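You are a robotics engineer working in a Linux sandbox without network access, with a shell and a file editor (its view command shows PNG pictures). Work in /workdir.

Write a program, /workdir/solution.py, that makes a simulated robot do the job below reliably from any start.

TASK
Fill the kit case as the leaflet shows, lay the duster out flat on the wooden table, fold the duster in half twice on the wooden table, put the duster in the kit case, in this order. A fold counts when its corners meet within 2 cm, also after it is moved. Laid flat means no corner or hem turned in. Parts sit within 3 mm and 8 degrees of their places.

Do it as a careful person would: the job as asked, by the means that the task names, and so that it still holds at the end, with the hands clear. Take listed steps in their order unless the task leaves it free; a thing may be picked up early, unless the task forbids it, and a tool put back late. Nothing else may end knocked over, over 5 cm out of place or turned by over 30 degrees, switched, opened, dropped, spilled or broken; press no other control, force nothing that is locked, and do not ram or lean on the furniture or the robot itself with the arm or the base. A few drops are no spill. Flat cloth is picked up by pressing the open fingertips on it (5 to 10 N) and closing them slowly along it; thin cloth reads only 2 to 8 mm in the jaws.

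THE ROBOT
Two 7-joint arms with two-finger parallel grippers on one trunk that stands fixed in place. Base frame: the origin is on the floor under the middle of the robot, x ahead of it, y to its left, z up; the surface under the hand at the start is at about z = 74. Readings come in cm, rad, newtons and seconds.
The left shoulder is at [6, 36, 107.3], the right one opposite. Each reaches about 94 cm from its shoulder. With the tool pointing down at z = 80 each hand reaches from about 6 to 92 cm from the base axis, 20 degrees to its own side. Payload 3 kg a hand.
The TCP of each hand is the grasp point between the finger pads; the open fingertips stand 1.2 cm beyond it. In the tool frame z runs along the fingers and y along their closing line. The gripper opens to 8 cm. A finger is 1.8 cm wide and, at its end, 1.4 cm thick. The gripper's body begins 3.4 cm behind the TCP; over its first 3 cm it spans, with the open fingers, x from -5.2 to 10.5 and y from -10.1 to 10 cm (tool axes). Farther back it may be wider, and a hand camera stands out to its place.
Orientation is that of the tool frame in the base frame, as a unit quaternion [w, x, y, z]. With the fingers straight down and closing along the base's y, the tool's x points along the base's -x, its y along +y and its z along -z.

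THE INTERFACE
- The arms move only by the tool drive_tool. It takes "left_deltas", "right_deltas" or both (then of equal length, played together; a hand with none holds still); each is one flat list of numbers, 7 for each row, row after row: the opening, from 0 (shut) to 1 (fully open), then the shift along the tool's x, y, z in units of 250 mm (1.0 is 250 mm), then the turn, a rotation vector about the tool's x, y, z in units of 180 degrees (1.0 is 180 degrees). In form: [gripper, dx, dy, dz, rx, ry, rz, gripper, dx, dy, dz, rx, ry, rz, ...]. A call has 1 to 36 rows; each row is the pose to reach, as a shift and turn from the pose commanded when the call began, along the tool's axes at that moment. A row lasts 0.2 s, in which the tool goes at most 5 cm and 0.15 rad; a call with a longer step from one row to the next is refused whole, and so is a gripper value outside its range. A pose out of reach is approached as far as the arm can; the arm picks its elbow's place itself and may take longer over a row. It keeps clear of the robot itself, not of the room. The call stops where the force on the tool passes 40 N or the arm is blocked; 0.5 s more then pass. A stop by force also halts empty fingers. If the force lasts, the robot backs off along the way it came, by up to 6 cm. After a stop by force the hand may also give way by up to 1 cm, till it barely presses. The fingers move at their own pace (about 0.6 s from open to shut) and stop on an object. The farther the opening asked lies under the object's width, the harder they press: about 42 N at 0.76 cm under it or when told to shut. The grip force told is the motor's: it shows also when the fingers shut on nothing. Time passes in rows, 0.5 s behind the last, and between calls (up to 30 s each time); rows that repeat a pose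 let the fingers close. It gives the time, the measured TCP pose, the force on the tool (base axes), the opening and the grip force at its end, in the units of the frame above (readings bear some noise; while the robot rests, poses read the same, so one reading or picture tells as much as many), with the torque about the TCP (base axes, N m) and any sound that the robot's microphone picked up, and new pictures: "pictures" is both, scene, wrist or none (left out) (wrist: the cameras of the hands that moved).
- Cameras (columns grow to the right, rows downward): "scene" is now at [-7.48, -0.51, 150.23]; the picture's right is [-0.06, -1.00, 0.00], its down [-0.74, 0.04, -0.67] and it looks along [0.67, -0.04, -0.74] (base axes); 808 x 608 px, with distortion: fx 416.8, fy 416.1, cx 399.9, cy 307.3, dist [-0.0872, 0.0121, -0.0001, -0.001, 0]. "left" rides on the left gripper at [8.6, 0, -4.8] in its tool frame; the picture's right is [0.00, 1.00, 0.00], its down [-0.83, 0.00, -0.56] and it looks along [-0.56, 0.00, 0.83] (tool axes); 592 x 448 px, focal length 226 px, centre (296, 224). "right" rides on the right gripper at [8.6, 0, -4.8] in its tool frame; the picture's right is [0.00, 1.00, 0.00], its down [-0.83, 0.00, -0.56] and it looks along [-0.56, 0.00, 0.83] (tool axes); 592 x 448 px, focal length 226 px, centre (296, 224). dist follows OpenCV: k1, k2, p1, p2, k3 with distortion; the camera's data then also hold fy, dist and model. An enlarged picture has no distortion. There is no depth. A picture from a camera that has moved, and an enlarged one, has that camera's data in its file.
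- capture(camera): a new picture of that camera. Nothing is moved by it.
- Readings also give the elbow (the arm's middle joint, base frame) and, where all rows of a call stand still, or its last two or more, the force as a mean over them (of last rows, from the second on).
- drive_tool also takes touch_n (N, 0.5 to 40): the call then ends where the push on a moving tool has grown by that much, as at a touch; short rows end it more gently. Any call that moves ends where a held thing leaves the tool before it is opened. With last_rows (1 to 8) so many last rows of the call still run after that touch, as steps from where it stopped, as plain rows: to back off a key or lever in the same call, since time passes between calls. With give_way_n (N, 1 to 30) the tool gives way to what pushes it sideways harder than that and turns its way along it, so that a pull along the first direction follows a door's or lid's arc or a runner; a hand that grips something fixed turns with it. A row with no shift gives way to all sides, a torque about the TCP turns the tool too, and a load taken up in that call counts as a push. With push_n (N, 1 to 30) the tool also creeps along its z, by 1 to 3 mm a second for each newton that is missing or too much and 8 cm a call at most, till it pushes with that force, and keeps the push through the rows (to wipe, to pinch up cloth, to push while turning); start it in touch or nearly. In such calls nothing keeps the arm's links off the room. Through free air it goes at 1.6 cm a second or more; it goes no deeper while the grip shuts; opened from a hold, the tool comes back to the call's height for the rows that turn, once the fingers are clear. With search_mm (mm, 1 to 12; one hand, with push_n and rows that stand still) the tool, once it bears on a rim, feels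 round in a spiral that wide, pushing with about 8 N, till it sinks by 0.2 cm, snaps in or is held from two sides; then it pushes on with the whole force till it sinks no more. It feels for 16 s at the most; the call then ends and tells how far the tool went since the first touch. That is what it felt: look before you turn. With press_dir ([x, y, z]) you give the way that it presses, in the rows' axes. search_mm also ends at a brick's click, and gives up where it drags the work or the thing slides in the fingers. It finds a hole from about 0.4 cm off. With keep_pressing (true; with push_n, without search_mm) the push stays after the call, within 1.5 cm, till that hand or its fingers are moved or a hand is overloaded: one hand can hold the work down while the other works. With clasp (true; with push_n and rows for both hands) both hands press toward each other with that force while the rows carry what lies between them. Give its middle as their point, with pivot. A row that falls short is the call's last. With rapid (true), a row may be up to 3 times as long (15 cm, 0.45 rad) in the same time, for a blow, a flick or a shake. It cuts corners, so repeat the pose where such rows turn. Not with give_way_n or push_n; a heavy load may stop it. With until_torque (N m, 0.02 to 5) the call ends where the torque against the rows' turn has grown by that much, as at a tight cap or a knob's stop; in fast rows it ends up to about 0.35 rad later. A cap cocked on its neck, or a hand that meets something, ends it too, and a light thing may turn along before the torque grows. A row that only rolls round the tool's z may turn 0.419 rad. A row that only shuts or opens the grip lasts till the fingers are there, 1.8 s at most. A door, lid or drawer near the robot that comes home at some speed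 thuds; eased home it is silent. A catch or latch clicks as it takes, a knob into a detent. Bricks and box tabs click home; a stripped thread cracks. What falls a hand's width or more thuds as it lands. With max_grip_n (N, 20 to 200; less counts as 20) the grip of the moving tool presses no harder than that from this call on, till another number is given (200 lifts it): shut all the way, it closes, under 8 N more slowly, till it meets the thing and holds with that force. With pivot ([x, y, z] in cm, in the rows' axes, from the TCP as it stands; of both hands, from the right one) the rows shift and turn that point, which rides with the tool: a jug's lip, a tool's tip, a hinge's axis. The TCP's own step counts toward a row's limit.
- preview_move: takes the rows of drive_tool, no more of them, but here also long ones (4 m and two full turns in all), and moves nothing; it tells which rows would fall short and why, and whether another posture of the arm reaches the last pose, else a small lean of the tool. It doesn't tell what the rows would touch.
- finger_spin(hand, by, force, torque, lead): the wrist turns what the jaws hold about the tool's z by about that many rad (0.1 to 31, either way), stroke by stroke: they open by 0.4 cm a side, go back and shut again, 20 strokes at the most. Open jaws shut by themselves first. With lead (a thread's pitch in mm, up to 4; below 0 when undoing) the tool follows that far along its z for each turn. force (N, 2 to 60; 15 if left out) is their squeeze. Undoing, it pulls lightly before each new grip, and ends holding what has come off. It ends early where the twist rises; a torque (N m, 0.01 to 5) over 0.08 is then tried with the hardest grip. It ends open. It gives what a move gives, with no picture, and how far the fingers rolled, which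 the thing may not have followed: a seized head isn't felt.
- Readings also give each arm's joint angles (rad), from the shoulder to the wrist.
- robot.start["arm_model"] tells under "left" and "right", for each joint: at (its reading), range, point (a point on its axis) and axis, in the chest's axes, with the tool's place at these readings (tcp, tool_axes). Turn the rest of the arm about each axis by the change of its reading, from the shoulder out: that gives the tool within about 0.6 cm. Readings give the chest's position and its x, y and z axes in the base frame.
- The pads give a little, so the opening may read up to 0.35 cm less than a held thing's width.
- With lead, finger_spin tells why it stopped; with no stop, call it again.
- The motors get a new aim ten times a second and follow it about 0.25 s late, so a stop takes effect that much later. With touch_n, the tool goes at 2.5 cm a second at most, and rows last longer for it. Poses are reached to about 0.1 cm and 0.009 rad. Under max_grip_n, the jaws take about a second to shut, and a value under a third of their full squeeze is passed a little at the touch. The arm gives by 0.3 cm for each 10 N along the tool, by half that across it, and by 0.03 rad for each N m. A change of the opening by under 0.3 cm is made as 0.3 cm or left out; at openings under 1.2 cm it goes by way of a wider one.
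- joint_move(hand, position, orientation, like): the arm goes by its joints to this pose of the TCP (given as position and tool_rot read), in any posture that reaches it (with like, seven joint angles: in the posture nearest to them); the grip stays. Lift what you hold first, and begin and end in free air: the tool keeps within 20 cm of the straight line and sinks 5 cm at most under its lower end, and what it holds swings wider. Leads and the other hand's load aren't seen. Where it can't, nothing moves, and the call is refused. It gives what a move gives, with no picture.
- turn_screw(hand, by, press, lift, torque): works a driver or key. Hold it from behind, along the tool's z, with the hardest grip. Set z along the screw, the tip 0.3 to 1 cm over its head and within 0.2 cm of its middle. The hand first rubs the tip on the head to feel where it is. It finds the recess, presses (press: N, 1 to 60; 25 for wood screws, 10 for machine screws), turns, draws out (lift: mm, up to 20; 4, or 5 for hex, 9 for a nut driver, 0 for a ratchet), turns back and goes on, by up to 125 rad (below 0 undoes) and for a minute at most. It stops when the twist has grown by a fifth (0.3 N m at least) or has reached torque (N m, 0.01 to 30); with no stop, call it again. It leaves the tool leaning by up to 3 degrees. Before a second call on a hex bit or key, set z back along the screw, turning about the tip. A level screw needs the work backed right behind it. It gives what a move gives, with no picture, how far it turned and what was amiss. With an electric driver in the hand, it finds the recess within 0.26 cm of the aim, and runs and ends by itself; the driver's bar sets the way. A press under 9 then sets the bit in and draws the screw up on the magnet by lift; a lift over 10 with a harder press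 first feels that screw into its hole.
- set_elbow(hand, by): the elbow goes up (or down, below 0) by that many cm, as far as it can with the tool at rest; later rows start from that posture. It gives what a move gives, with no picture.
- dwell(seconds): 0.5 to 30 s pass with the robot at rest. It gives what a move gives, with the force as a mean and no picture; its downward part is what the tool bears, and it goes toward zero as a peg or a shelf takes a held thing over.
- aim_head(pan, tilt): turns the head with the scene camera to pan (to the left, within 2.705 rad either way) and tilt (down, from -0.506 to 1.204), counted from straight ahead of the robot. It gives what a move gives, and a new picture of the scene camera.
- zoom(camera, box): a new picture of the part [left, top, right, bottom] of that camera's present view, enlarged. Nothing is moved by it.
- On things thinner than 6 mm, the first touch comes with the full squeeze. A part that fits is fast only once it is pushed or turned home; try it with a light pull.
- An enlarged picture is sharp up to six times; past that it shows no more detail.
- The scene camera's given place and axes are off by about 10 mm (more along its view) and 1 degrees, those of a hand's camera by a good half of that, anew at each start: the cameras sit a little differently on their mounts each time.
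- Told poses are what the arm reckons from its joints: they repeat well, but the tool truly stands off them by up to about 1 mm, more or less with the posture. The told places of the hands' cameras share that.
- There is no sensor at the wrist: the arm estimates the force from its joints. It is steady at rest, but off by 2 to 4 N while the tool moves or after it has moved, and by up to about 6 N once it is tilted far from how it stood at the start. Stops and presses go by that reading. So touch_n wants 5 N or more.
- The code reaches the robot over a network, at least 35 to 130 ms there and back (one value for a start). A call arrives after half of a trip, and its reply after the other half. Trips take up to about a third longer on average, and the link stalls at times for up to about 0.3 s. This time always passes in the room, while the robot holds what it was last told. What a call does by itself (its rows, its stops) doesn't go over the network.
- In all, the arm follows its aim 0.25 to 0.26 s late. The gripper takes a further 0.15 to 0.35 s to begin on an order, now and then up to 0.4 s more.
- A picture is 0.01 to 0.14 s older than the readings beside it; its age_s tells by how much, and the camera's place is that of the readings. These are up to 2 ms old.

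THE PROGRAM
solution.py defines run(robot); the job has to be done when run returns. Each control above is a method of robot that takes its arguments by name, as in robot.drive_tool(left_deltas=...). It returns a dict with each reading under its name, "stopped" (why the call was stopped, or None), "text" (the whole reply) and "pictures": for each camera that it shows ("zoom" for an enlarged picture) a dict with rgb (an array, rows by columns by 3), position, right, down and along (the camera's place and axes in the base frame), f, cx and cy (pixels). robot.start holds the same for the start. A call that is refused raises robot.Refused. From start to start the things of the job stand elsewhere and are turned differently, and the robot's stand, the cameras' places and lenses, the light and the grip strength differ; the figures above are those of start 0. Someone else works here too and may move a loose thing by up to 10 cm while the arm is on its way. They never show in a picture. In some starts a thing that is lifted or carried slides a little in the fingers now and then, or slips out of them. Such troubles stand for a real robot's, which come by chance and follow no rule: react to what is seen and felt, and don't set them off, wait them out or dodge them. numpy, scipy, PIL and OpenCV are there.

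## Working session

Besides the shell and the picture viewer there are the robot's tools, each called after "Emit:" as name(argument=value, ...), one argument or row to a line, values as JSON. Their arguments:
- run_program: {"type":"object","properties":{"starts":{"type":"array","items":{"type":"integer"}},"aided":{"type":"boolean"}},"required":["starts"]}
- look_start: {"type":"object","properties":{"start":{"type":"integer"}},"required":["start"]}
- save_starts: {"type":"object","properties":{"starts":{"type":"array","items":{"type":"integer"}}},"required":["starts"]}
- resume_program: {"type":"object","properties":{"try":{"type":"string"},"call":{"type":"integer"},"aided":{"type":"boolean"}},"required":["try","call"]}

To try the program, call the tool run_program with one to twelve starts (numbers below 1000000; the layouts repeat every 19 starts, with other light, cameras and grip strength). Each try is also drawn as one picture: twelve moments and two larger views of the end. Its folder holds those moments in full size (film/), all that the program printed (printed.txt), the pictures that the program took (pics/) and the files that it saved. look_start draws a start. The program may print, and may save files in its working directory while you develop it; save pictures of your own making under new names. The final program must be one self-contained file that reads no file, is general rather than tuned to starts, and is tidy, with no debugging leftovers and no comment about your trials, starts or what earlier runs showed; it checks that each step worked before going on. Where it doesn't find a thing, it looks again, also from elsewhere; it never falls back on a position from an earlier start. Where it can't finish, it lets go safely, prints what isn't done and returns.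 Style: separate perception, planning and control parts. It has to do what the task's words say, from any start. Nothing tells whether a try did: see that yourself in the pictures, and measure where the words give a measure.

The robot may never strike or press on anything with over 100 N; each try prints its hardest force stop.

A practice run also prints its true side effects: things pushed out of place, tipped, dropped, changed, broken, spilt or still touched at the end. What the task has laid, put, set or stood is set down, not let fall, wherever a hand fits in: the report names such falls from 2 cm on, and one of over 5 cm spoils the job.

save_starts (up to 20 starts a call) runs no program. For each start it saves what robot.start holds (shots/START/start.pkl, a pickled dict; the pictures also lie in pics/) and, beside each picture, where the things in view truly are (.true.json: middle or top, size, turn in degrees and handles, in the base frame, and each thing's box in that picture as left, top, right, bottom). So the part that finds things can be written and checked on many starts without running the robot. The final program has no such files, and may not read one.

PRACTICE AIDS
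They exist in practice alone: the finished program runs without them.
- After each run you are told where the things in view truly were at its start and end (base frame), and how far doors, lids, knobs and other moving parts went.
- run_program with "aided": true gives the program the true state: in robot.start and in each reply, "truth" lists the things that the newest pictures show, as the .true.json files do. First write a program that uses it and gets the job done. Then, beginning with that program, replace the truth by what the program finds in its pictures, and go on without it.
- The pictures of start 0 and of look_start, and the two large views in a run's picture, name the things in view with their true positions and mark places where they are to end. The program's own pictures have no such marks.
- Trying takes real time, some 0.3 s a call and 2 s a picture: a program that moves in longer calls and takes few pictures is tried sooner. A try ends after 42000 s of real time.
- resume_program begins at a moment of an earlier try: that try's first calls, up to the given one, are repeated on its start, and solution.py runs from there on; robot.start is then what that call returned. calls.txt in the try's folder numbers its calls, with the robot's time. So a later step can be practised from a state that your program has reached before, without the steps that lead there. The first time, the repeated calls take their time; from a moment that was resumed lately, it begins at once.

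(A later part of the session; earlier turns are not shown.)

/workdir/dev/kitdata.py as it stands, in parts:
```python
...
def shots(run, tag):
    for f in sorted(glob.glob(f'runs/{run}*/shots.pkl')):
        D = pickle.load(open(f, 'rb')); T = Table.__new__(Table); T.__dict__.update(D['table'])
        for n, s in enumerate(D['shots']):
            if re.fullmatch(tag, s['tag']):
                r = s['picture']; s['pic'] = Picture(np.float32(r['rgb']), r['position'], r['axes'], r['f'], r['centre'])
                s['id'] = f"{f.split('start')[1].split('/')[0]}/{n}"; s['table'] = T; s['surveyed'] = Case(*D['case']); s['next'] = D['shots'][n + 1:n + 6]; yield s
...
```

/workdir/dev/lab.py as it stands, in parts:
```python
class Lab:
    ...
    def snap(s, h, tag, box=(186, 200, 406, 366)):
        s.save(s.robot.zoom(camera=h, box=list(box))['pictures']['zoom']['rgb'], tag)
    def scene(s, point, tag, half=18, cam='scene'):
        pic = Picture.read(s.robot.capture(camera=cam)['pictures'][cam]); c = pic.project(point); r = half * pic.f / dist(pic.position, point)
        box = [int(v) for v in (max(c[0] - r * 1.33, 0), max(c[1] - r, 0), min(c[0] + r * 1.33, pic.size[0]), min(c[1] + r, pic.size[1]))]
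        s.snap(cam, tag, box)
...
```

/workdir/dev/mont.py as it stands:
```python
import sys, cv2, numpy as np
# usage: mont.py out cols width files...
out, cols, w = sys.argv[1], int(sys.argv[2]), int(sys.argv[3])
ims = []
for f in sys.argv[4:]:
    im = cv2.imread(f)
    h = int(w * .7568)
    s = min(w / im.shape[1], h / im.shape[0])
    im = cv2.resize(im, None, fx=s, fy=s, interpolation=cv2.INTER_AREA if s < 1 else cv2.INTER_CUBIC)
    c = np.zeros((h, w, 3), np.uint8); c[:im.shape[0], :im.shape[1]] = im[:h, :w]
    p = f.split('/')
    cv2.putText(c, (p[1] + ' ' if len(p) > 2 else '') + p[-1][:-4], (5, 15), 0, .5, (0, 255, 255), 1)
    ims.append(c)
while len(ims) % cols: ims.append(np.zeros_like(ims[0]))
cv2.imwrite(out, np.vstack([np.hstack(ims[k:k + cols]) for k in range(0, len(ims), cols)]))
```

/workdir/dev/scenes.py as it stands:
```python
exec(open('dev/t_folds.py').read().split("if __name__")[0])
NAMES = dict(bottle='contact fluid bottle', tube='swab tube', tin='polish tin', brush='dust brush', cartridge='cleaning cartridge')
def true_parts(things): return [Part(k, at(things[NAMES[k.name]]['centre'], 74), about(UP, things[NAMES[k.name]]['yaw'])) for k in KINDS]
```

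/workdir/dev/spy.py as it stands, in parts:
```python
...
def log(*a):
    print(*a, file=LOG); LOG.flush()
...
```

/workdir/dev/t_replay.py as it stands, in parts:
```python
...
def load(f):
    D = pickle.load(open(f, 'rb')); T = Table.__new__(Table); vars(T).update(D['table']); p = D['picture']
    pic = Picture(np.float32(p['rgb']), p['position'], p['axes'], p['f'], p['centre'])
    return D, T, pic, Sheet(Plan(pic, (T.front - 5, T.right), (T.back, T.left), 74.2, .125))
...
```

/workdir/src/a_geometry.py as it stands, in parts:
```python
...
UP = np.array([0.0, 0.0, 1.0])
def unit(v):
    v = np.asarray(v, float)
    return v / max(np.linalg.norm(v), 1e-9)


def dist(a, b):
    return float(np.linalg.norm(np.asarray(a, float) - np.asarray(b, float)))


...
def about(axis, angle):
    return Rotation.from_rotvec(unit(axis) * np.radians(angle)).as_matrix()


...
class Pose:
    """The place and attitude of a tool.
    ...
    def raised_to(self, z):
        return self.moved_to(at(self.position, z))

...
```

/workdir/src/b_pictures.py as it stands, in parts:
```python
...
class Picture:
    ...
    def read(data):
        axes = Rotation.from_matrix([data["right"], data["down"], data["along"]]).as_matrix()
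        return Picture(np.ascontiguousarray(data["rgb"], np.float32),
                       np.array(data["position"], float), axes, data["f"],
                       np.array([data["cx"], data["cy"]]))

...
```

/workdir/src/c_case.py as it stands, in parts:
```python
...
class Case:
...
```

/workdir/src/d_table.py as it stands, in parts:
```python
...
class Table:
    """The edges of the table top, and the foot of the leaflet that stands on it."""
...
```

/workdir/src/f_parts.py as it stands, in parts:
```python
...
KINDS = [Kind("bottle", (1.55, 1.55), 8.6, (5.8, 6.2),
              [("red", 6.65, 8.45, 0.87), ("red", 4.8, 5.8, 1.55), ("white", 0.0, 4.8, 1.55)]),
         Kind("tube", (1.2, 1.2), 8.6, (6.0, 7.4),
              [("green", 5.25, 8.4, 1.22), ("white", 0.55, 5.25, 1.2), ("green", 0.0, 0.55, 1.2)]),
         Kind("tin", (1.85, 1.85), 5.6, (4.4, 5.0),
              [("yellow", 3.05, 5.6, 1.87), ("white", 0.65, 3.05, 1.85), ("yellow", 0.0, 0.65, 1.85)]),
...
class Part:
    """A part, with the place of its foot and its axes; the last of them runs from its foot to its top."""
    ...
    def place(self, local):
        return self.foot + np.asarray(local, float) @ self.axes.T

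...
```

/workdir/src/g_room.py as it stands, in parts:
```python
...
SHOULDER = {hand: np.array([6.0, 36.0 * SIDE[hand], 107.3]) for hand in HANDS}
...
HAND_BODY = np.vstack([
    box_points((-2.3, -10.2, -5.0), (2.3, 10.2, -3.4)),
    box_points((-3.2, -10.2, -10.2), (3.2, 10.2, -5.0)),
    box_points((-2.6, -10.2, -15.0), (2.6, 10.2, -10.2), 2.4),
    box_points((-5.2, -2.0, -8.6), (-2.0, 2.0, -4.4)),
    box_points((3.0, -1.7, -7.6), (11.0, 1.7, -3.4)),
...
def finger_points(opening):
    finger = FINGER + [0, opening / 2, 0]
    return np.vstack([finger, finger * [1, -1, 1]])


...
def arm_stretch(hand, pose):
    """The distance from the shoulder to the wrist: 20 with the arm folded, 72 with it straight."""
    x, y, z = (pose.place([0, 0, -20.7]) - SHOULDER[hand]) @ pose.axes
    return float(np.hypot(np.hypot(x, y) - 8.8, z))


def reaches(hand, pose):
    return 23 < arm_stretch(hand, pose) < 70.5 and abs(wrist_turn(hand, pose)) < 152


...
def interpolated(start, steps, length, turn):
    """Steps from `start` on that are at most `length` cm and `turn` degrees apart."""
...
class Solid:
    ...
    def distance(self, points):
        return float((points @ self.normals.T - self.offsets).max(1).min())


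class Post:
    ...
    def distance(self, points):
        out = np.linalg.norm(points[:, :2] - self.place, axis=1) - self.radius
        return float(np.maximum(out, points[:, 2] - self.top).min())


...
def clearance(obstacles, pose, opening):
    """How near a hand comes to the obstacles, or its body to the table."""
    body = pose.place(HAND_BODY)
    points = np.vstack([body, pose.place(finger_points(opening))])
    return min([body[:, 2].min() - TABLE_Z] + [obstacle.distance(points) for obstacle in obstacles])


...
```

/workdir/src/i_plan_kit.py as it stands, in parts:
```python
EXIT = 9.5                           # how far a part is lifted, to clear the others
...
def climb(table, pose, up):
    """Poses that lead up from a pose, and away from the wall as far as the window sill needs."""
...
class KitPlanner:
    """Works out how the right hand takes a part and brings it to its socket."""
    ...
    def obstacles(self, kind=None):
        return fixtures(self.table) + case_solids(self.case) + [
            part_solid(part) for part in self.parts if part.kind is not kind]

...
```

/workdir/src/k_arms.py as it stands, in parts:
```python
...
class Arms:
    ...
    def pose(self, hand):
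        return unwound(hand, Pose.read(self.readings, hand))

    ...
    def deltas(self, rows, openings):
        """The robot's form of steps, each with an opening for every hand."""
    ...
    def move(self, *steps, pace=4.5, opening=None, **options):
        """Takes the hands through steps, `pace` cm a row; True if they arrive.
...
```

```bash
cd /workdir && echo == 119; grep -E "^(PLAN|TAKE|HOPFAIL|ASIDE|INSERT|CLOSE|TABLE|SURVEY)" runs/050_start119/log.txt | cut -c1-140 | head -30; echo == 120; grep -n -A22 "HELD brush" runs/050_start120/log.txt | cut -c1-170 | head -40; for s in 114 115 116 117 118 119 120 121 123 127 129 132; do echo $s $(grep -E "^(LIFTED|HELD)" runs/050_start$s/log.txt | awk '{printf "%s:%s%s%s%s%s ", substr($1,1,1), substr($2,1,2), $4,$5,$6,$7}' | cut -c1-330); done
```

```text
== 119
SURVEY 37.8
PLAN ('brush', [48.9, -69.5, 78.7], [285.0, -8.0, 0.0], [2.0, -8.0, 0.0], False)
CLOSE brush 0.79 moved [ 0.06 -0.02  0.  ] err ([0.07, -0.16, 0.0], 0, 0)
TAKE True brush 1.79 1.9
PLAN ('tube', [37.5, -67.4, 80.0], [270.0, -8.0, 0.0], [-7.0, -8.0, -0.0], False)
CLOSE tube 0.85 moved [0.05 0.12 0.  ] err ([0.1, -0.12, 0.0], 0, 0)
TAKE True tube 2.37 2.4
PLAN None
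PLAN None
PLAN None
PLAN None
PLAN None
PLAN None
== 120
137:HELD brush 1.76 ([0.03, 0.09, 0.0], 1, 0)
138-   #181 t=253.8 r2  r [ 71.34 -33.62  85.52] a=[79  0  0] F=[ 0 -1  0] w=1.76 e=-2 
139-   #182 t=256.6 r22 {'touch_n': 6} r [ 71.35 -33.64  83.19] a=[79  0  0] F=[0 0 0] w=1.76 e=-2 STOP in row 11 (right hand): the force on the tool changed by as much a
140-DOWN brush [0.02 0.04 2.52] [-0.1 -0.1  0.3]
141-   #183 t=260.6 r6 {'push_n': 8, 'press_dir': [0.0028162219991572012, -0.0002742163567054077, 0.999995996841508], 'search_mm': 4} r [ 71.39 -33.52  80.65] a=[79  0  0
142-PUSH 8 {'search_mm': 4} [ 71.34 -33.53  75.38] [ 0.2 -0.5  0.7]
143-   #184 t=261.8 r1  r [ 71.39 -33.52  80.64] a=[79  0  0] F=[ 0 -1  0] w=2.66 e=-2 
144-   #185 t=263.6 r6  r [ 71.39 -33.53  90.1 ] a=[79  0  0] F=[ 0  0 -2] w=2.66 e=-2 
145-CLOSE brush 0.25 moved [ 0.23  0.82 -0.  ] err ([0.22, 0.85, -0.0], 0, 0)
146-INSERT False brush [ 71.29 -33.67] ([71.3, -33.7, 79.2], -87.0, 0)
147-   #189 t=269.6 r26  r [ 65.98 -35.13 109.05] a=[-90   5   0] F=[ 1 -1 -2] w=7.96 e=1 
148-CASE True [ 60.08 -29.12] -0.2 ([60.1, -29.0, 76.0], -1.0)
149-   #193 t=275.0 r13  r [ 57.05 -40.15 108.99] a=[0 5 0] F=[1 0 0] w=7.96 e=0 
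150-   #196 t=278.7 r9  r [ 76.   -35.19 108.91] a=[-60   5   0] F=[ 0  0 -1] w=7.96 e=1 
151-PARTS 3 views t 278.7 call 197 {'brush': ([45.0, -35.2], 90, ([-26.19, -5.27, -4.25], 0, 0)), 'cartridge': ([81.2, -42.0], 0, ([0.03, -0.03, -0.0], 0, 1.1))}
152-PLAN None
153-   #199 t=281.8 r5  r [ 66.14 -35.21 108.98] a=[-90   5   0] F=[ 1 -1  0] w=7.96 e=1 
154-CASE True [ 60.1  -29.15] -0.2 ([60.1, -29.0, 76.0], -1.0)
155-   #203 t=288.0 r13  r [ 56.99 -40.15 109.06] a=[0 5 0] F=[1 0 0] w=7.96 e=0 
156-   #206 t=292.4 r9  r [ 76.05 -35.14 108.96] a=[-60   5   0] F=[ 0  0 -1] w=7.96 e=2 
157-   #209 t=296.1 r9  r [ 57.13 -13.24 109.02] a=[0 5 0] F=[ 0 -1  0] w=7.96 e=0 
158-   #212 t=300.9 r13  r [ 48.05 -29.08 109.06] a=[-90   5   0] F=[0 1 0] w=7.96 e=-1 
159-PARTS 5 views t 300.9 call 213 {'brush': ([45.0, -35.2], 90, ([-26.11, -5.29, -4.25], 0, 0)), 'cartridge': ([81.3, -42.1], 0, ([0.08, -0.11, -0.0], 0, 0.2))}
114 L:bo([0.03,-0.0,0.12],0, H:bo([0.04,0.1,0.14],1, L:tu([0.08,0.03,0.03],0, H:tu([0.04,0.02,0.05],1, L:ti([-0.01,-0.03,-0.06],0, H:ti([-0.01,0.05,-0.04],1, L:br([0.11,-0.06,0.03],0, H:br([-0.04,0.15,0.06],0, L:ca([-0.0,0.25,0.04],0, H:ca([0.12,0.26,0.08],0,
115 L:bo([-0.01,-0.12,-0.03],0, H:bo([0.14,-0.09,0.02],0, L:tu([0.14,-0.29,-0.04],1, H:tu([0.11,0.29,-0.06],2, L:ti([0.04,-0.09,-0.01],0, H:ti([0.08,0.05,0.01],0, L:br([0.09,-0.11,0.01],1, H:br([0.04,0.08,0.02],1, L:ca([0.06,-0.18,0.02],0, H:ca([0.09,0.17,-0.03],0,
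116 L:bo([-0.07,-0.05,0.15],0, H:bo([-0.02,-0.06,0.09],0, L:tu([-0.01,-0.23,0.04],0, H:tu([-0.02,0.17,-0.0],0, L:ti([-0.13,-0.17,-0.07],0, H:ti([-0.01,-0.18,0.03],0, L:br([0.01,-0.21,0.01],0, H:br([-0.06,0.13,0.01],0, L:ca([0.08,-0.07,0.04],0, H:ca([-0.03,0.05,0.0],0,
117 L:bo([-0.04,0.02,0.06],0, H:bo([0.04,0.02,0.14],0, L:tu([0.03,0.15,-0.01],1, H:tu([0.02,0.13,0.01],0, L:ti([0.03,0.09,-0.09],0, H:ti([-0.08,-0.06,-0.2],0, L:br([-0.01,-0.03,-0.01],0, H:br([-0.01,0.16,0.01],0, L:ca([-0.04,-0.02,0.04],0, H:ca([0.02,0.13,0.13],0,
118 L:bo([-0.05,-0.05,0.15],0, H:bo([0.1,-0.04,0.15],0, L:tu([0.03,-0.25,0.01],0, H:tu([0.08,0.21,-0.0],0,
119 L:br([0.01,-0.21,0.0],0, H:br([0.2,0.01,0.09],0, L:tu([-0.0,-0.17,-0.01],0, H:tu([0.61,-0.04,0.84],7,
120 L:bo([-0.03,-0.04,0.12],0, H:bo([0.04,0.05,0.18],0, L:tu([0.1,-0.12,0.03],0, H:tu([-0.03,0.2,0.01],0, L:ti([-0.09,-0.03,-0.05],0, H:ti([0.03,-0.07,0.02],0, L:br([0.05,0.18,0.05],0, H:br([0.03,0.09,0.0],1,
121 L:bo([-0.02,-0.05,0.17],0, H:bo([0.07,-0.03,0.22],1, L:tu([0.02,0.05,0.18],0, H:tu([-0.02,0.15,0.24],0, L:ti([0.02,0.14,6.41],0, H:ti([-7.87,22.45,8.54],0, L:ti([-0.03,0.0,-0.0],0, H:ti([0.02,0.01,0.1],0, L:br([0.16,0.2,0.0],0, H:br([0.01,0.2,0.04],0, L:ca([0.04,0.02,0.13],0, H:ca([-0.03,0.11,0.16],0,
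123 L:bo([0.06,-0.2,-0.04],4, H:bo([0.08,-0.07,0.05],4, L:tu([-0.06,-0.25,0.04],1, H:tu([-2.11,3.69,12.32],0, H:tu([-23.29,38.67,10.23],90, L:br([0.02,-0.09,0.01],0, H:br([-0.04,0.02,0.05],0, L:ti([-0.16,-0.25,-0.03],0, H:ti([-0.01,-0.19,-0.02],1,
127 L:bo([0.03,-0.11,0.09],0, H:bo([0.03,-0.02,0.11],1, L:tu([0.08,-0.17,-0.02],0, H:tu([-0.14,0.23,-0.03],0, L:ti([-0.08,0.02,-0.05],0, H:ti([-0.11,-0.08,-0.03],0, L:br([-0.01,0.03,0.02],0, H:br([-0.07,0.06,0.05],0, L:ca([-0.08,0.09,-0.04],0, H:ca([-0.04,0.11,-0.08],0,
129 L:bo([0.01,-0.01,-0.01],0, H:bo([-0.02,-0.06,0.03],0, L:tu([0.04,0.08,-0.04],1, H:tu([0.08,0.04,-0.01],1, L:ti([-0.06,-0.0,-0.06],0, H:ti([0.08,-0.01,-0.03],0, L:br([0.09,0.13,0.04],0, H:br([-0.03,0.13,0.01],0, L:ca([0.01,-0.07,-0.21],0, H:ca([0.04,-0.04,-0.22],0,
132 L:bo([0.04,-0.13,0.11],0, H:bo([0.04,-0.02,0.14],0, L:tu([0.11,-0.16,-0.0],0, H:tu([-0.03,0.24,0.02],0, L:ti([0.09,-0.05,-0.06],0, H:ti([-0.07,0.01,-0.05],0, L:br([0.15,-0.3,0.09],0, H:br([-0.03,0.25,0.0],0, L:ca([0.06,-0.18,-0.0],0, H:ca([0.18,0.03,0.02],0, L:ca([0.03,0.05,-0.04],0, H:ca([0.06,0.01,-0.03],0,
```

```bash
cd /workdir && ls runs/050_start118 runs/050_start118/film; cat runs/050_start123/printed.txt | head; grep -E "cartridge" runs/050_start132/log.txt | grep -vE "^PARTS" | cut -c1-150; grep -B3 -A6 "LIFTED tin" runs/050_start121/log.txt | cut -c1-200 | head -14;  grep -A14 "LIFTED cartridge" runs/050_start132/log.txt | cut -c1-200 | head -16; grep -B2 -A5 "HELD tube" runs/050_start119/log.txt | cut -c1-200
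```

```text
runs/050_start118:
calls.txt
film
film.png
log.txt
pics
printed.txt
shots.pkl
solution.py

runs/050_start118/film:
00_0s.png
01_21s.png
02_42s.png
03_56s.png
04_75s.png
05_95s.png
06_113s.png
07_155s.png
08_184s.png
09_207s.png
10_246s.png
11_273s.png
unfinished the tube is not in its socket
PLAN ('cartridge', [43.4, -51.5, 78.6], [252.0, -8.0, 0.0], [0.0, -8.0, 0.0], False)
CLOSE cartridge 0.89 moved [-0.02 -0.    0.01] err ([-0.03, -0.18, 0.01], 0, -0.5)
TAKE True cartridge 1.69 1.7
LIFTED cartridge 1.69 ([0.06, -0.18, -0.0], 0, 0.5)
HELD cartridge 1.69 ([0.18, 0.03, 0.02], 0, 0.3)
DOWN cartridge [0.04 0.08 0.01] [ 1.5 -0.9  2.1]
PLAN ('cartridge', [60.1, -9.6, 79.7], [92.0, 0.0, 0.0], [90.0, -0.0, 0.0], True)
CLOSE cartridge 0.89 moved [ 0.04  0.15 -0.01] err ([0.08, 0.04, -0.01], 0, 0.1)
TAKE True cartridge 5.8 5.8
LIFTED cartridge 5.8 ([0.03, 0.05, -0.04], 0, 0.1)
HELD cartridge 5.8 ([0.06, 0.01, -0.03], 0, 0.1)
DOWN cartridge [0.04 0.02 2.23] [ 1.4 -1.1  0.6]
CLOSE cartridge 0.69 moved [0.11 0.17 0.01] err ([0.09, 0.16, -0.09], 0, 0.2)
INSERT True cartridge [ 71.67 -37.61] ([71.7, -37.6, 78.8], -180.0, 0)
   #107 t=156.2 r1 {'max_grip_n': 25} r [ 84.39 -56.32  79.01] a=[-76 -15   0] F=[ 0 -1 -1] w=3.72 e=1 
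   #108 t=157.9 r6  r [ 84.35 -56.4   85.43] a=[-76 -15   0] F=[ 0 -2 -2] w=1.33 e=2 STOP in row 5 (right hand): the held thing left the tool; the commanded pose is now the measured one
TAKE True tin 1.33 3.7
LIFTED tin 1.33 ([0.02, 0.14, 6.41], 0, 0)
   #111 t=163.6 r25  r [ 76.37 -34.19  87.56] a=[ 57 -16   0] F=[-1 -1  2] w=0.0 e=-6 
HELD tin 0.0 ([-7.87, 22.45, 8.54], 0, 0)
INSERT False tin [ 76.38 -34.15] ([84.3, -56.6, 76.8], 127.0, 0)
   #114 t=169.2 r25  r [ 71.16 -39.71 108.96] a=[-90   5   0] F=[ 0 -1 -1] w=8.02 e=0 
CASE True [ 65.16 -33.87] 0.2 ([65.3, -33.9, 76.0], -1.0)
PARTS 1 views t 169.2 call 116 {'tin': ([84.3, -56.4], 0, ([0.02, 0.2, 0.0], 0, 0)), 'brush': ([65.5, -50.2], 0, ([0.03, -0.14, -0.0], 0, 0)), 'cartridge': ([68.6, -58.9], 0, ([0.21, -0.03, -0.0], 0, 
--
   #123 t=178.5 r1 {'max_grip_n': 25} r [ 84.32 -56.58  79.  ] a=[-73 -15   0] F=[ 1 -2  1] w=3.72 e=0 
   #124 t=180.4 r6  r [ 84.32 -56.16  88.5 ] a=[-73 -15   0] F=[ 1 -1 -2] w=3.72 e=0 
TAKE True tin 3.72 3.7
LIFTED cartridge 1.69 ([0.06, -0.18, -0.0], 0, 0.5)
   #161 t=225.4 r20  r [60.19 -9.52 85.78] a=[ 0 -8  0] F=[2 0 1] w=1.69 e=-3 
HELD cartridge 1.69 ([0.18, 0.03, 0.02], 0, 0.3)
   #163 t=226.9 r4  r [60.31 -9.55 80.71] a=[ 0 -8  0] F=[2 1 2] w=1.69 e=-3 
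   #164 t=229.7 r11 {'touch_n': 6} r [60.3  -9.5  78.57] a=[ 0 -8  0] F=[ 2 -1  2] w=1.69 e=-3 STOP in row 11 (right hand): the force on the tool changed by as much as was asked; the commanded pose no
DOWN cartridge [0.04 0.08 0.01] [ 1.5 -0.9  2.1]
   #165 t=231.2 r1  r [60.3  -9.5  78.57] a=[ 0 -8  0] F=[ 2 -1  2] w=2.59 e=-3 
   #166 t=232.9 r6  r [60.29 -9.52 88.01] a=[ 0 -8  0] F=[0 0 2] w=2.59 e=-3 
   #168 t=236.8 r16  r [ 66.54 -35.27 109.07] a=[-90   5   0] F=[-1  1  2] w=7.99 e=0 
CASE True [ 60.38 -29.29] 0.3 ([60.4, -29.2, 76.0], 0.0)
   #172 t=240.8 r13  r [ 57.44 -40.28 108.98] a=[0 5 0] F=[1 1 3] w=7.99 e=0 
PARTS 2 views t 240.8 call 173 {'cartridge': ([60.1, -9.6], 0, ([0.04, -0.11, -0.0], 0, 2.1))}
PLAN ('cartridge', [60.1, -9.6, 79.7], [92.0, 0.0, 0.0], [90.0, -0.0, 0.0], True)
   #175 t=246.0 r15  r [60.22 -9.59 89.27] a=[92  0  0] F=[2 1 1] w=7.6 e=-3 
CLOSE cartridge 0.89 moved [ 0.04  0.15 -0.01] err ([0.08, 0.04, -0.01], 0, 0.1)
--
LIFTED tube 2.37 ([-0.0, -0.17, -0.01], 0, 0)
   #71 t=100.4 r18  r [ 49.91 -29.22  87.  ] a=[-7 -8  0] F=[-2  3  0] w=2.3 e=-2 
HELD tube 2.3 ([0.61, -0.04, 0.84], 7, 0)
   #73 t=101.9 r4  r [ 49.84 -29.28  82.36] a=[-7 -8  0] F=[-2  2 -1] w=2.3 e=-4 
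   #74 t=104.0 r12 {'touch_n': 6} r [ 49.93 -29.17  81.01] a=[-7 -8  0] F=[-1  2  1] w=2.3 e=-4 STOP in row 8 (right hand): the force on the tool changed by as much as was asked; the commanded pose no
DOWN tube [0.05 0.07 0.95] [-0.6  1.8  1.1]
   #75 t=105.2 r1  r [ 49.91 -29.21  81.  ] a=[-7 -7  0] F=[-2  3  0] w=3.2 e=-4 
   #76 t=107.0 r6  r [ 49.8  -29.21  90.42] a=[-7 -7  0] F=[-3  1 -1] w=3.2 e=1 
```

View /workdir/runs/050_start118/film/09_207s.png

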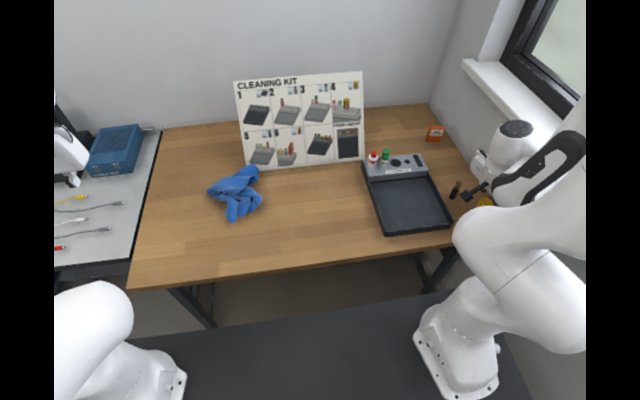

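```bash
cd /workdir && cat dev/lab.py dev/spy.py dev/build.sh && sed -n 100,110p runs/050_start118/calls.txt | cut -c1-150
```

```text
class Lab:
    """Helpers for experiments resumed from an earlier run."""
    def __init__(s, robot, table, case):
        s.robot = Spy(robot); s.n = 0
        s.place = Workplace(s.robot); s.arms = s.place.arms
        s.place.case = Case(*case); s.place.table = T = Table.__new__(Table); vars(T).update(table); T.leaflet = np.array(T.leaflet)
        s.work = DusterWork(s.place); s.planner = s.work.planner
    def corners(s):
        """far right, far left, near left, near right"""
        s.robot.capture(camera='scene'); c = np.array(TRUTH['duster']['own_corners'])[:, :2]; m = c.mean(0)
        return np.array(sorted(c, key=lambda p: (bearing(p - m) + 90) % 360))
    def save(s, rgb, tag):
        s.n += 1; cv2.imwrite(f'top_{s.n:02d}_{tag}.jpg', cv2.resize(np.ascontiguousarray(rgb[..., ::-1]), (400, 300), interpolation=cv2.INTER_AREA))
    def snap(s, h, tag, box=(186, 200, 406, 366)):
        s.save(s.robot.zoom(camera=h, box=list(box))['pictures']['zoom']['rgb'], tag)
    def scene(s, point, tag, half=18, cam='scene'):
        pic = Picture.read(s.robot.capture(camera=cam)['pictures'][cam]); c = pic.project(point); r = half * pic.f / dist(pic.position, point)
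        box = [int(v) for v in (max(c[0] - r * 1.33, 0), max(c[1] - r, 0), min(c[0] + r * 1.33, pic.size[0]), min(c[1] + r, pic.size[1]))]
        s.snap(cam, tag, box)
    def top(s, tag, xy, h='left', spots=()):
        a = s.arms; a.rise(HANDS, 88); o = HANDS[1 - HANDS.index(h)]
        s.place.go({o: Pose((40, SIDE[o] * 35, 108)), h: Pose((xy[0] - 2, xy[1], 106), 0, 25)}, opening=8)
        pic = Picture.read(s.robot.capture(camera=h)['pictures'][h])
        plan = Plan(pic, (xy[0] - 16.5, xy[1] - 22), (xy[0] + 16.5, xy[1] + 22), 74.3, .11)
        im = np.uint8(np.clip(plan.rgb, 0, 255))[::-1, ::-1].copy()
        for p in TRUTH['duster']['own_corners']: cv2.circle(im, (int(im.shape[1] - 1 - (p[1] - plan.low[1]) / .11), int(im.shape[0] - 1 - (p[0] - plan.low[0]) / .11)), 3, (255, 0, 0), 1)
        s.save(im, tag); log('TOP', tag, TRUTH['duster']['own_corners'], mismatch(), TRUTH['duster']['top_z'])
        for p in spots:
            c = pic.project(at(p, 74.5)); s.snap(h, tag + 'z', [int(v) for v in (c[0] - 48, c[1] - 36, c[0] + 48, c[1] + 36)])
        return Sheet(plan)
def mismatch():
    c = np.array(TRUTH['duster']['own_corners'])
    return np.array([[dist(a, b) for b in c] for a in c])[np.triu_indices(4, 1)].round(1)
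START6 = (dict(front=40.0, back=109.9, right=-58.3, left=55.4, leaflet=[[82.2, -31.9], [83.2, 10.1]]), (60.0, -29.0, 0.0))
def run(robot):
    lab = Lab(robot, *SETUP)
    try: experiment(lab, lab.arms)
    except Exception: log(traceback.format_exc()); print('crashed')


# ---------------------------------------------------------------- development harness
import pickle, os, traceback
LOG = open('log.txt', 'a')
def log(*a):
    print(*a, file=LOG); LOG.flush()
np.set_printoptions(precision=2, suppress=True, linewidth=220)
TRUTH = {}
class Spy:
    def __init__(s, robot):
        s.robot = robot; s.start = robot.start; s.Refused = robot.Refused; s.n = 0; s.time = 0; s.note(robot.start)
    def note(s, rep):
        for t in rep.get('truth') or []:
            TRUTH[t['name'] + ('_top' if 'top' in t else '')] = t
    def __getattr__(s, name):
        def call(**k):
            try: rep = getattr(s.robot, name)(**k)
            except s.Refused as e: log('   REFUSED', name, str(e)[:200]); raise
            s.n += 1; s.note(rep); s.time = rep.get('time', s.time)
            if name == 'preview_move' and 'fall short' in rep['text']: log('   PREVIEW', rep['text'][:260].replace('\n', ' '))
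            if name == 'drive_tool':
                H = [h for h in HANDS if h + '_deltas' in k]
                opt = {a: b for a, b in k.items() if not a.endswith('_deltas') and a != 'pictures'}
                extra = [l for l in rep['text'].split('\n') if 'short' in l or 'heard' in l or 'sound' in l or 'search' in l or 'first touch' in l]
                log(f"   #{s.n} t={rep['time']} r{len(k[H[0] + '_deltas']) // 7}", opt or '', ' | '.join(
                    f"{h[0]} {np.array(rep[h + '_position'])} a={Pose.read(rep, h).angles.round().astype(int)} F={np.array(rep[h + '_ft_force']).round().astype(int)} w={rep[h + '_gripper_width']} e={aside(rep, h)}" for h in H),
                    ('STOP ' + rep['stopped'][8:110]) if rep['stopped'] else '', *[e[:200] for e in extra])
            elif name in ('set_elbow', 'joint_move'): log(f"   #{s.n} t={rep['time']} {name}", k['hand'], aside(rep, k['hand']), rep['stopped'] or '')
            return rep
        return call
def aside(rep, h):
    n = perp(unit((Pose.read(rep, h).place([0, 0, -20.7]) - SHOULDER[h])[:2])); return round(float((rep[h + '_elbow'] - SHOULDER[h])[:2] @ n))

COUNT = [0]
def show_sheet(work, sheet, plan, tag):
    t = TRUTH.get('duster'); COUNT[0] += 1
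    im = np.clip(plan.rgb[..., ::-1], 0, 255).astype(np.uint8)[::-1, ::-1].copy()
    def px(p): return (int(im.shape[1] - 1 - (p[1] - plan.low[1]) / plan.cell), int(im.shape[0] - 1 - (p[0] - plan.low[0]) / plan.cell))
    if sheet.found:
        for tip in sheet.tips: cv2.circle(im, px(tip.place), 4, (0, 255, 0) if tip.crisp else (0, 255, 255), -1)
    if t:
        for k, p in enumerate(t['own_corners']):
            cv2.circle(im, px(p), 4, (0, 0, 255), 1); cv2.putText(im, str(k), px(p), 0, .5, (0, 0, 255), 1)
    c = px((work.table.front + 21, sheet.middle[1] if sheet.found else work.planner.lane)); R = int(26 / plan.cell)
    work.shown = (im, px, c, R, f'top_{COUNT[0]:02d}_{tag}.jpg'); mark(work)
    log('LOOK', COUNT[0], tag, 't', work.arms.readings['time'], 'call', work.arms.robot.n, 'area', round(sheet.area), 'short', sheet.found and round(sheet.shortfall(), 1), t and (t['own_corners'], t['lies_open'], t['top_z']))
def mark(work, *poses):
    im, px, c, R, name = work.shown
    for p in poses: cv2.line(im, px(p.place([0, -2, 0])), px(p.place([0, 2, 0])), (0, 255, 0), 2)
    cv2.imwrite(name, cv2.getRectSubPix(im, (2 * R, 2 * R), (float(c[0]), float(c[1]))))
def keep(name, thing):
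    pickle.dump(thing, open(name + '.pkl', 'wb'))
def raw(p): return dict(rgb=np.clip(p.rgb, 0, 255).astype(np.uint8), position=p.position, axes=p.axes, f=p.f, centre=p.centre)
#!/bin/bash
# build.sh tail.py... : the program's parts plus the harness and an experiment
cd /workdir; cat src/*.py dev/spy.py "$@" > solution.py; python3 -m py_compile solution.py && wc -l solution.py
100 159.9 s drive_tool
101 160.1 s capture
102 161.2 s preview_move
103 165.0 s drive_tool
104 165.2 s capture
105 165.3 s zoom
106 167.3 s drive_tool
107 169.1 s drive_tool
108 171.0 s drive_tool
109 171.1 s preview_move
110 173.6 s drive_tool
```

```bash
cd /workdir && cat > dev/c21.py <<'EOF'
SETUP = (dict(front=30.0, back=100, right=-68.5, left=45.5, leaflet=[[72, -31.9], [72, 10.1]]), (49.8, -39.0, 0.0))
def experiment(lab, arms):
    R = lab.robot
    def state(tag):
        r = arms.readings; log(tag, r['right_joint angles'], r['right_elbow'], r['right_ft_force'], r['right_ft_torque'], (r.get('stopped') or '')[:200])
    m = R.start.get('arm_model'); log(m and [(j.get('range'), j.get('at')) for j in m['right']['joints']] if m and 'joints' in m['right'] else str(m)[:1500])
    state('start'); p = arms.pose('right')
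    for yaw in (-81, -90, -100):
        rows = interpolated({'right': p}, [{'right': Pose((38.75, -61.5, 79), yaw, -15)}], 1.0, 7)
        log('PV', yaw, R.preview_move(**arms.deltas(rows, [arms.opening] * len(rows)))['text'][:400].split('truth')[0])
    for z in (81, 80.3, 79.6, 79.0):
        arms.move({'right': p.raised_to(z)}, pace=0.3); state(z)
    lab.scene(np.array([38.8, -58, 84]), 'low', 25); lab.snap('right', 'hand', (0, 0, 592, 448))
    lab.place.arms.readings.update(R.aim_head(pan=-0.9, tilt=0.8)); lab.scene(np.array([32, -58, 95]), 'side', 30)
    arms.move({'right': p.raised_to(83)}, pace=1); state('up')
    arms.move({'right': Pose((38.75, -61.5, 83), -90, -15)}, pace=1); state('turned')
    arms.move({'right': Pose((38.75, -61.5, 79), -90, -15)}, pace=0.5, touch_n=8); state('down')
EOF
dev/build.sh dev/lab.py dev/c21.py; cat dev/last.sh
```

```text
2215 solution.py
#!/bin/bash
# montage and log of the newest run: last.sh cols width
cd /workdir; d=$(ls -d runs/* | tail -1); echo $d; grep -vE "^   #" $d/log.txt | cut -c1-230; grep -E "STOP|short" $d/log.txt | cut -c1-260 | head; python3 dev/mont.py v/a.png ${1:-4} ${2:-300} $d/top_*.jpg
```

Emit:
resume_program(
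  try="050_start118",
  call=106,
  aided=true,
)

```text
start 118: the program ran to its end; ended at 180 s after 16 calls; force stops 0; side effects: none; picture: runs/051_start118/film.png
truly, at the start (base frame, cm): contact fluid bottle middle [46.1, -61.3, 78.3], turned -86.0 degrees; swab tube middle [65.8, -58.1, 78.3], turned 113.0 degrees; polish tin middle [38.8, -61.4, 76.8], turned 128.0 degrees; dust brush middle [46.2, -54.9, 77.8], turned -90.0 degrees; cleaning cartridge middle [74.5, -60.2, 77.3], turned 81.0 degrees; duster middle [58.6, 15.0, 75.9], its own corners [[55.3, 8.7, 74.1], [46.8, 16.4, 74.7], [61.1, 11.7, 78.4], [67.6, 7.0, 74.5]], 22% lying open; wooden table top [65.0, -11.5, 74.0], turned 90.0 degrees; kit case top [45.7, -39.0, 74.4], turned 90.0 degrees; leaflet middle [77.6, -9.7, 87.3], turned -90.0 degrees; kit case middle [50.0, -39.0, 76.0], turned -90.0 degrees
truly, at the end (base frame, cm): contact fluid bottle middle [61.2, -30.9, 79.7], turned -28.0 degrees; swab tube middle [61.1, -35.1, 79.7], turned -95.0 degrees; polish tin middle [38.8, -61.4, 76.8], turned 128.0 degrees; dust brush middle [46.2, -54.9, 77.8], turned -90.0 degrees; cleaning cartridge middle [74.5, -60.2, 77.3], turned 81.0 degrees; duster middle [58.6, 15.0, 75.9], its own corners [[55.3, 8.7, 74.1], [46.8, 16.4, 74.7], [61.1, 11.7, 78.4], [67.6, 7.0, 74.5]], 22% lying open; wooden table top [65.0, -11.5, 74.0], turned 90.0 degrees; kit case top [45.5, -38.9, 74.4], turned 89.0 degrees; kit case middle [49.8, -39.0, 76.0], turned -91.0 degrees
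```

```bash
cd /workdir && cut -c1-420 runs/051_start118/log.txt; python3 dev/mont.py v/a.png 3 400 runs/051_start118/top_*.jpg
```

```text
{'left': {'at': [0.50632, 0.33057, 0.11519, 1.58965, -0.03997, 1.22348, 0.62937], 'range': [[-2.86234, 2.86234], [-1.72788, 1.72788], [-2.86234, 2.86234], [0.10472, 3.03687], [-2.86234, 2.86234], [-0.57596, 3.12414], [-3.64774, 2.07694]], 'point': [[6.0, 36.0, 0.0], [6.0, 36.0, 0.0], [14.97, 31.03, 29.89], [21.29, 26.44, 27.23], [52.95, 3.81, 21.92], [52.95, 3.81, 21.92], [60.07, -1.36, 11.22]], 'axis': [[0.0, 0.0, -
start [-1.115, 0.197, 0.335, 2.653, -1.192, 0.234, 1.775] [14.51, -47.2, 136.8] [-1.6, -0.2, -2.3] [0.17, -0.45, 0.11] 
PV -81 every row is in reach
PV -90 every row is in reach
PV -100 every row is in reach
   #4 t=169.1 r4  r [ 38.71 -61.56  80.99] a=[-81 -15   0] F=[ 0  0 -1] w=5.46 e=-5 
81 [-1.096, 0.241, 0.307, 2.628, -1.278, 0.23, 1.85] [15.1, -48.3, 136.08] [0.0, 0.2, -0.9] [0.23, -0.36, 0.1] 
   #5 t=170.4 r3  r [ 38.69 -61.53  80.35] a=[-81 -15   0] F=[-1  0 -2] w=5.46 e=-6 
80.3 [-1.084, 0.264, 0.291, 2.615, -1.326, 0.23, 1.895] [15.5, -48.9, 135.68] [-0.9, -0.2, -1.6] [0.18, -0.39, -0.05] 
   #6 t=171.5 r3  r [ 38.69 -61.42  79.96] a=[-81 -15   0] F=[-1  0 -1] w=5.46 e=-6 STOP in row 3 (right hand): the arm was blocked; the commanded pose is now the measured one
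79.6 [-1.077, 0.276, 0.284, 2.609, -1.354, 0.23, 1.922] [15.71, -49.2, 135.49] [-1.1, -0.4, -1.4] [0.14, -0.35, -0.07] stopped in row 3 (right hand): the arm was blocked; the commanded pose is now the measured one
   #7 t=172.6 r4  r [ 38.67 -61.34  79.82] a=[-81 -15   0] F=[-2  0 -2] w=5.46 e=-6 STOP in row 3 (right hand): the arm was blocked (hand on something outside); the commanded pose is now the 
79.0 [-1.073, 0.283, 0.281, 2.606, -1.365, 0.229, 1.932] [15.79, -49.29, 135.4] [-1.7, -0.2, -1.5] [0.07, -0.38, 0.01] stopped in row 3 (right hand): the arm was blocked (hand on something outside); the commanded pose is now the measured one
   #14 t=176.6 r4  r [ 38.67 -61.66  82.94] a=[-81 -15   0] F=[ 0 -1 -1] w=5.46 e=-4 
up [-1.115, 0.166, 0.339, 2.67, -1.115, 0.23, 1.707] [14.09, -46.39, 137.19] [-0.5, -0.7, -0.7] [0.23, 0.05, -0.31] 
   #15 t=177.6 r2  r [ 38.79 -61.42  82.94] a=[-90 -15   0] F=[-2  0 -2] w=5.46 e=-4 
turned [-1.089, 0.159, 0.346, 2.669, -1.044, 0.281, 1.819] [14.28, -45.9, 137.3] [-1.6, -0.3, -1.6] [0.12, -0.11, -0.1] 
   #16 t=179.9 r8 {'touch_n': 8} r [ 38.69 -61.6   79.06] a=[-90 -15   0] F=[-2  1 -2] w=5.46 e=-6 
down [-1.026, 0.302, 0.251, 2.59, -1.311, 0.265, 2.058] [16.6, -49.51, 135.09] [-2.1, 1.3, -1.8] [0.03, -0.27, 0.09] 
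```

View /workdir/v/a.png

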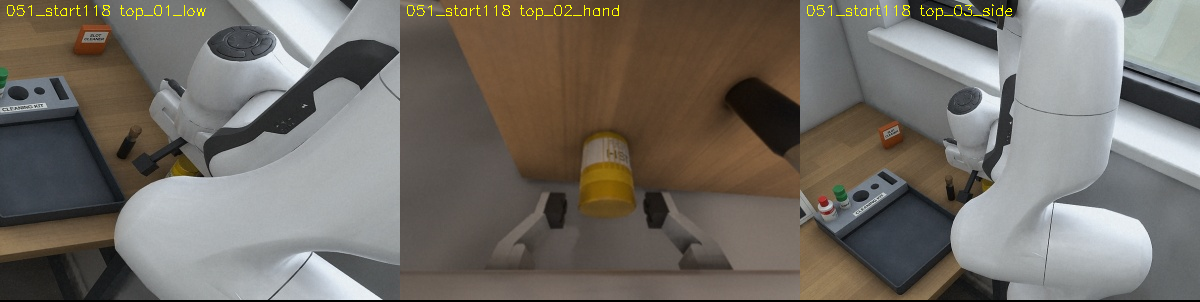

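```bash
cd /workdir && cat > dev/t_q6.py <<'EOF'
import sys, glob, pickle; import numpy as np
src = ''.join(open(f).read() for f in sorted(glob.glob('src/*.py'))); exec(src)
np.set_printoptions(precision=2, suppress=True, linewidth=200)
def joints(hand, pose):
    shoulder, top, tool = SHOULDER[hand], pose.place([0, 0, -20.7]), pose.axes[:, 2]
    forearm = top - shoulder
    for _ in range(12):
        wrist = top - 8.8 * unit(forearm - tool * (forearm @ tool))
        way, length = unit(wrist - shoulder), min(dist(wrist, shoulder), 71.9)
        along = (32.7 ** 2 - 39.3 ** 2 + length ** 2) / (2 * length)
        elbow = shoulder + way * along + unit(UP - way * way[2]) * np.sqrt(max(32.7 ** 2 - along ** 2, 0))
        forearm = about(np.cross(UP, way), 12.1) @ unit(wrist - elbow)
    return elbow, wrist, np.arccos(forearm @ tool)
for h, p, q in (('left', Pose((66.51, .75, 101.78), 0), 1.152), ('right', Pose((44.3, -39.06, 108.37)), 1.108), ('right', Pose((38.69, -61.42, 79.96), -81, -15), .23), ('right', Pose((38.69, -61.6, 79.06), -90, -15), .265), ('right', Pose((38.79, -61.42, 82.94), -90, -15), .281), ('right', Pose((38.67, -61.66, 82.94), -81, -15), .23)):
    print(joints(h, p), q, arm_stretch(h, p))
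for x in (30, 35, 40, 45, 50, 55, 60):
    print(x, [round(joints('right', Pose((x, -36, 75.3), 0, pitch))[2], 2) for pitch in (-30, -20, -10, 0, 10, 20, 30)], [round(arm_stretch('right', Pose((x, -36, 75.3), 0, pitch))) for pitch in (-30, -20, -10, 0, 10, 20, 30)])
EOF
python3 dev/t_q6.py
```

```text
(array([ 25.71,  24.52, 130.74]), array([ 58.91,   5.18, 122.48]), np.float64(1.1479843365171694)) 1.152 63.08240170965703
(array([ -2.4 , -35.33, 138.89]), array([ 35.53, -38.36, 129.07]), np.float64(1.1069398027938266)) 1.108 36.76137231812548
(array([ 18.14, -48.33, 135.04]), array([ 32.56, -62.98, 101.55]), np.float64(0.19540188169348607)) 0.23 30.311960065086947
(array([ 18.28, -48.05, 135.11]), array([ 31.27, -60.81, 100.28]), np.float64(0.2040144382829766)) 0.265 31.175219812842087
(array([ 15.52, -44.58, 137.39]), array([ 30.17, -57.79, 103.4 ]), np.float64(0.236702486006253)) 0.281 30.22783735385515
(array([ 15.36, -45.22, 137.25]), array([ 29.48, -59.13, 103.32]), np.float64(0.18662728252206714)) 0.23 29.70169065835374
30 [np.float64(0.57), np.float64(0.32), np.float64(0.09), np.float64(0.12), np.float64(0.06), np.float64(0.34), np.float64(0.58)] [19, 18, 18, 19, 21, 25, 28]
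35 [np.float64(0.48), np.float64(0.23), np.float64(0.0), np.float64(0.21), np.float64(0.16), np.float64(0.43), np.float64(0.67)] [22, 21, 21, 23, 26, 29, 33]
40 [np.float64(0.39), np.float64(0.14), np.float64(0.09), np.float64(0.31), np.float64(0.26), np.float64(0.51), np.float64(0.75)] [24, 24, 25, 28, 31, 34, 38]
45 [np.float64(0.3), np.float64(0.06), np.float64(0.18), np.float64(0.07), np.float64(0.34), np.float64(0.6), np.float64(0.84)] [28, 28, 30, 32, 35, 39, 43]
50 [np.float64(0.21), np.float64(0.03), np.float64(0.27), np.float64(0.16), np.float64(0.43), np.float64(0.69), np.float64(0.93)] [32, 33, 34, 37, 40, 44, 48]
55 [np.float64(0.12), np.float64(0.13), np.float64(0.37), np.float64(0.26), np.float64(0.52), np.float64(0.78), np.float64(1.03)] [36, 37, 39, 42, 45, 49, 53]
60 [np.float64(0.03), np.float64(0.23), np.float64(0.08), np.float64(0.35), np.float64(0.62), np.float64(0.88), np.float64(1.14)] [40, 42, 44, 47, 50, 54, 58]
```

```bash
cd /workdir
cat dev/t_kit.py | head -40; cat > dev/t_k11.py <<'EOF'
import sys, glob, pickle; import numpy as np
src = ''.join(open(f).read() for f in sorted(glob.glob('src/*.py'))); exec(src)
np.set_printoptions(precision=2, suppress=True, linewidth=200)
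D = pickle.load(open('runs/050_start119/shots.pkl', 'rb')); print(D['table'], D['case'])
T = Table.__new__(Table); vars(T).update(D['table']); case = Case(*D['case'])
part = Part(KINDS[0], (42.9, -75.15, 74), np.eye(3))
P = KitPlanner(T, case, [part], []); ob = P.obstacles(part.kind)
for pitch in (-15, -22, -30, -38):
  for h in (5.8, 6.2):
    pose = Pose(part.place([0, 0, h]), -90, pitch)
    print(pitch, h, reaches('right', pose), [round(o.distance(np.vstack([pose.place(HAND_BODY), pose.place(finger_points(4.9))])), 2) for o in ob], [(round(clearance(ob, q, 4.9), 2), (q.position - pose.position).round(1)) for q in climb(T, pose, EXIT)], (8.6 - h) * np.cos(np.radians(pitch)) + .8 * abs(np.sin(np.radians(pitch))))
EOF
python3 dev/t_k11.py; grep PARTS runs/050_start119/log.txt | tail -1 | cut -c1-200
```

```text
exec(open('dev/scenes.py').read())
for i in map(int, sys.argv[2:]) if sys.argv[2:] else range(19):
    T, case, things = scene(i); T.right += float(sys.argv[1]); parts = {p.kind: p for p in true_parts(things)}; out = []; t = time.time(); seated = []
    for kind in KINDS:
        for _ in range(4):
            P = KitPlanner(T, case, list(parts.values()), seated); plan = P.transfer(parts[kind]) or P.make_way_for(parts[kind])
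            if not plan: out.append(kind.name + ' NONE'); break
            k = plan.part.kind; put = plan.part.gripped(plan.grasp).bring(plan.grasp, plan.goal); ob = P.obstacles(k)
            out.append(f"{k.name[:3]}{'' if plan.in_socket else '*'} {wrap(plan.grasp.yaw):.0f}>{wrap(put.yaw):.0f} p{plan.grasp.angles[1]:.0f} c{clearance(ob, plan.grasp, plan.opening):.1f}")
            parts[k] = plan.goal
            if plan.in_socket: break
        del parts[kind]; seated.append(kind)
    print(i, ' | '.join(out), round(time.time() - t))
{'found': np.True_, 'front': np.float64(30.100000000000048), 'back': np.float64(99.4000000000002), 'right': np.float64(-76.00000000000023), 'left': np.float64(35.299999999998704), 'leaflet': array([[ 79.01, -58.33],
       [ 66.04, -18.38]])} (np.float64(49.9659147193298), np.float64(-49.067197556261355), np.float64(0.27759954612838617))
-15 5.8 True [29.59, -3.03, -1.01, 5.66, 23.75, 3.64, 9.82] [(0.34, array([0. , 3.4, 3.2])), (1.0, array([0. , 4.1, 6.3])), (1.0, array([0. , 5.7, 9.5]))] 2.911647549691408
-15 6.2 True [29.77, -3.03, -1.41, 5.66, 23.75, 4.04, 10.07] [(0.34, array([0. , 3.4, 3.2])), (1.0, array([0. , 4.9, 6.3])), (1.0, array([0. , 5.7, 9.5]))] 2.52527721917578
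-22 5.8 True [29.33, -2.32, 0.91, 5.66, 23.1, 3.27, 9.09] [(-1.11, array([0. , 1.2, 3.2])), (0.01, array([0. , 2.3, 6.3])), (1.0, array([0. , 4.5, 9.5]))] 2.895800067519734
-22 6.2 True [29.51, -2.32, 0.91, 5.66, 23.1, 3.61, 9.26] [(-1.11, array([0. , 1.2, 3.2])), (1.0, array([0. , 3.5, 6.3])), (1.0, array([0. , 4.9, 9.5]))] 2.524926525693019
-30 5.8 True [29.01, -1.45, 2.38, 5.66, 20.62, 2.86, 8.13] [(-1.45, array([0. , 0. , 3.2])), (-1.18, array([0. , 0.3, 6.3])), (1.0, array([0. , 3.7, 9.5]))] 2.8248711305964282
-30 6.2 True [29.19, -1.45, 2.23, 5.66, 21.02, 2.86, 8.44] [(-1.45, array([0. , 0. , 3.2])), (0.32, array([0. , 1.8, 6.3])), (1.0, array([0. , 3.7, 9.5]))] 2.4784609690826525
-38 5.8 True [28.58, -0.6, 4.58, 5.66, 18.25, 2.42, 7.12] [(-0.6, array([0. , 0. , 3.2])), (-0.6, array([0. , 0. , 6.3])), (1.0, array([0. , 2.4, 9.5]))] 2.698959290359348
-38 6.2 True [28.76, -0.6, 4.58, 5.66, 18.65, 2.44, 7.45] [(-0.6, array([0. , 0. , 3.2])), (-0.6, array([0. , 0. , 6.3])), (1.0, array([0. , 2.4, 9.5]))] 2.383754988916659
PARTS 5 views t 266.3 call 166 {'bottle': ([43.0, -75.1], 0, ([0.09, -0.11, 0.0], 0, 0)), 'tube': ([49.7, -29.2], 0, ([-0.09, 0.01, -0.0], 0, 0)), 'tin': ([79.7, -67.3], 0, ([-0.01, 0.25, -0.0], 0, 0)
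```

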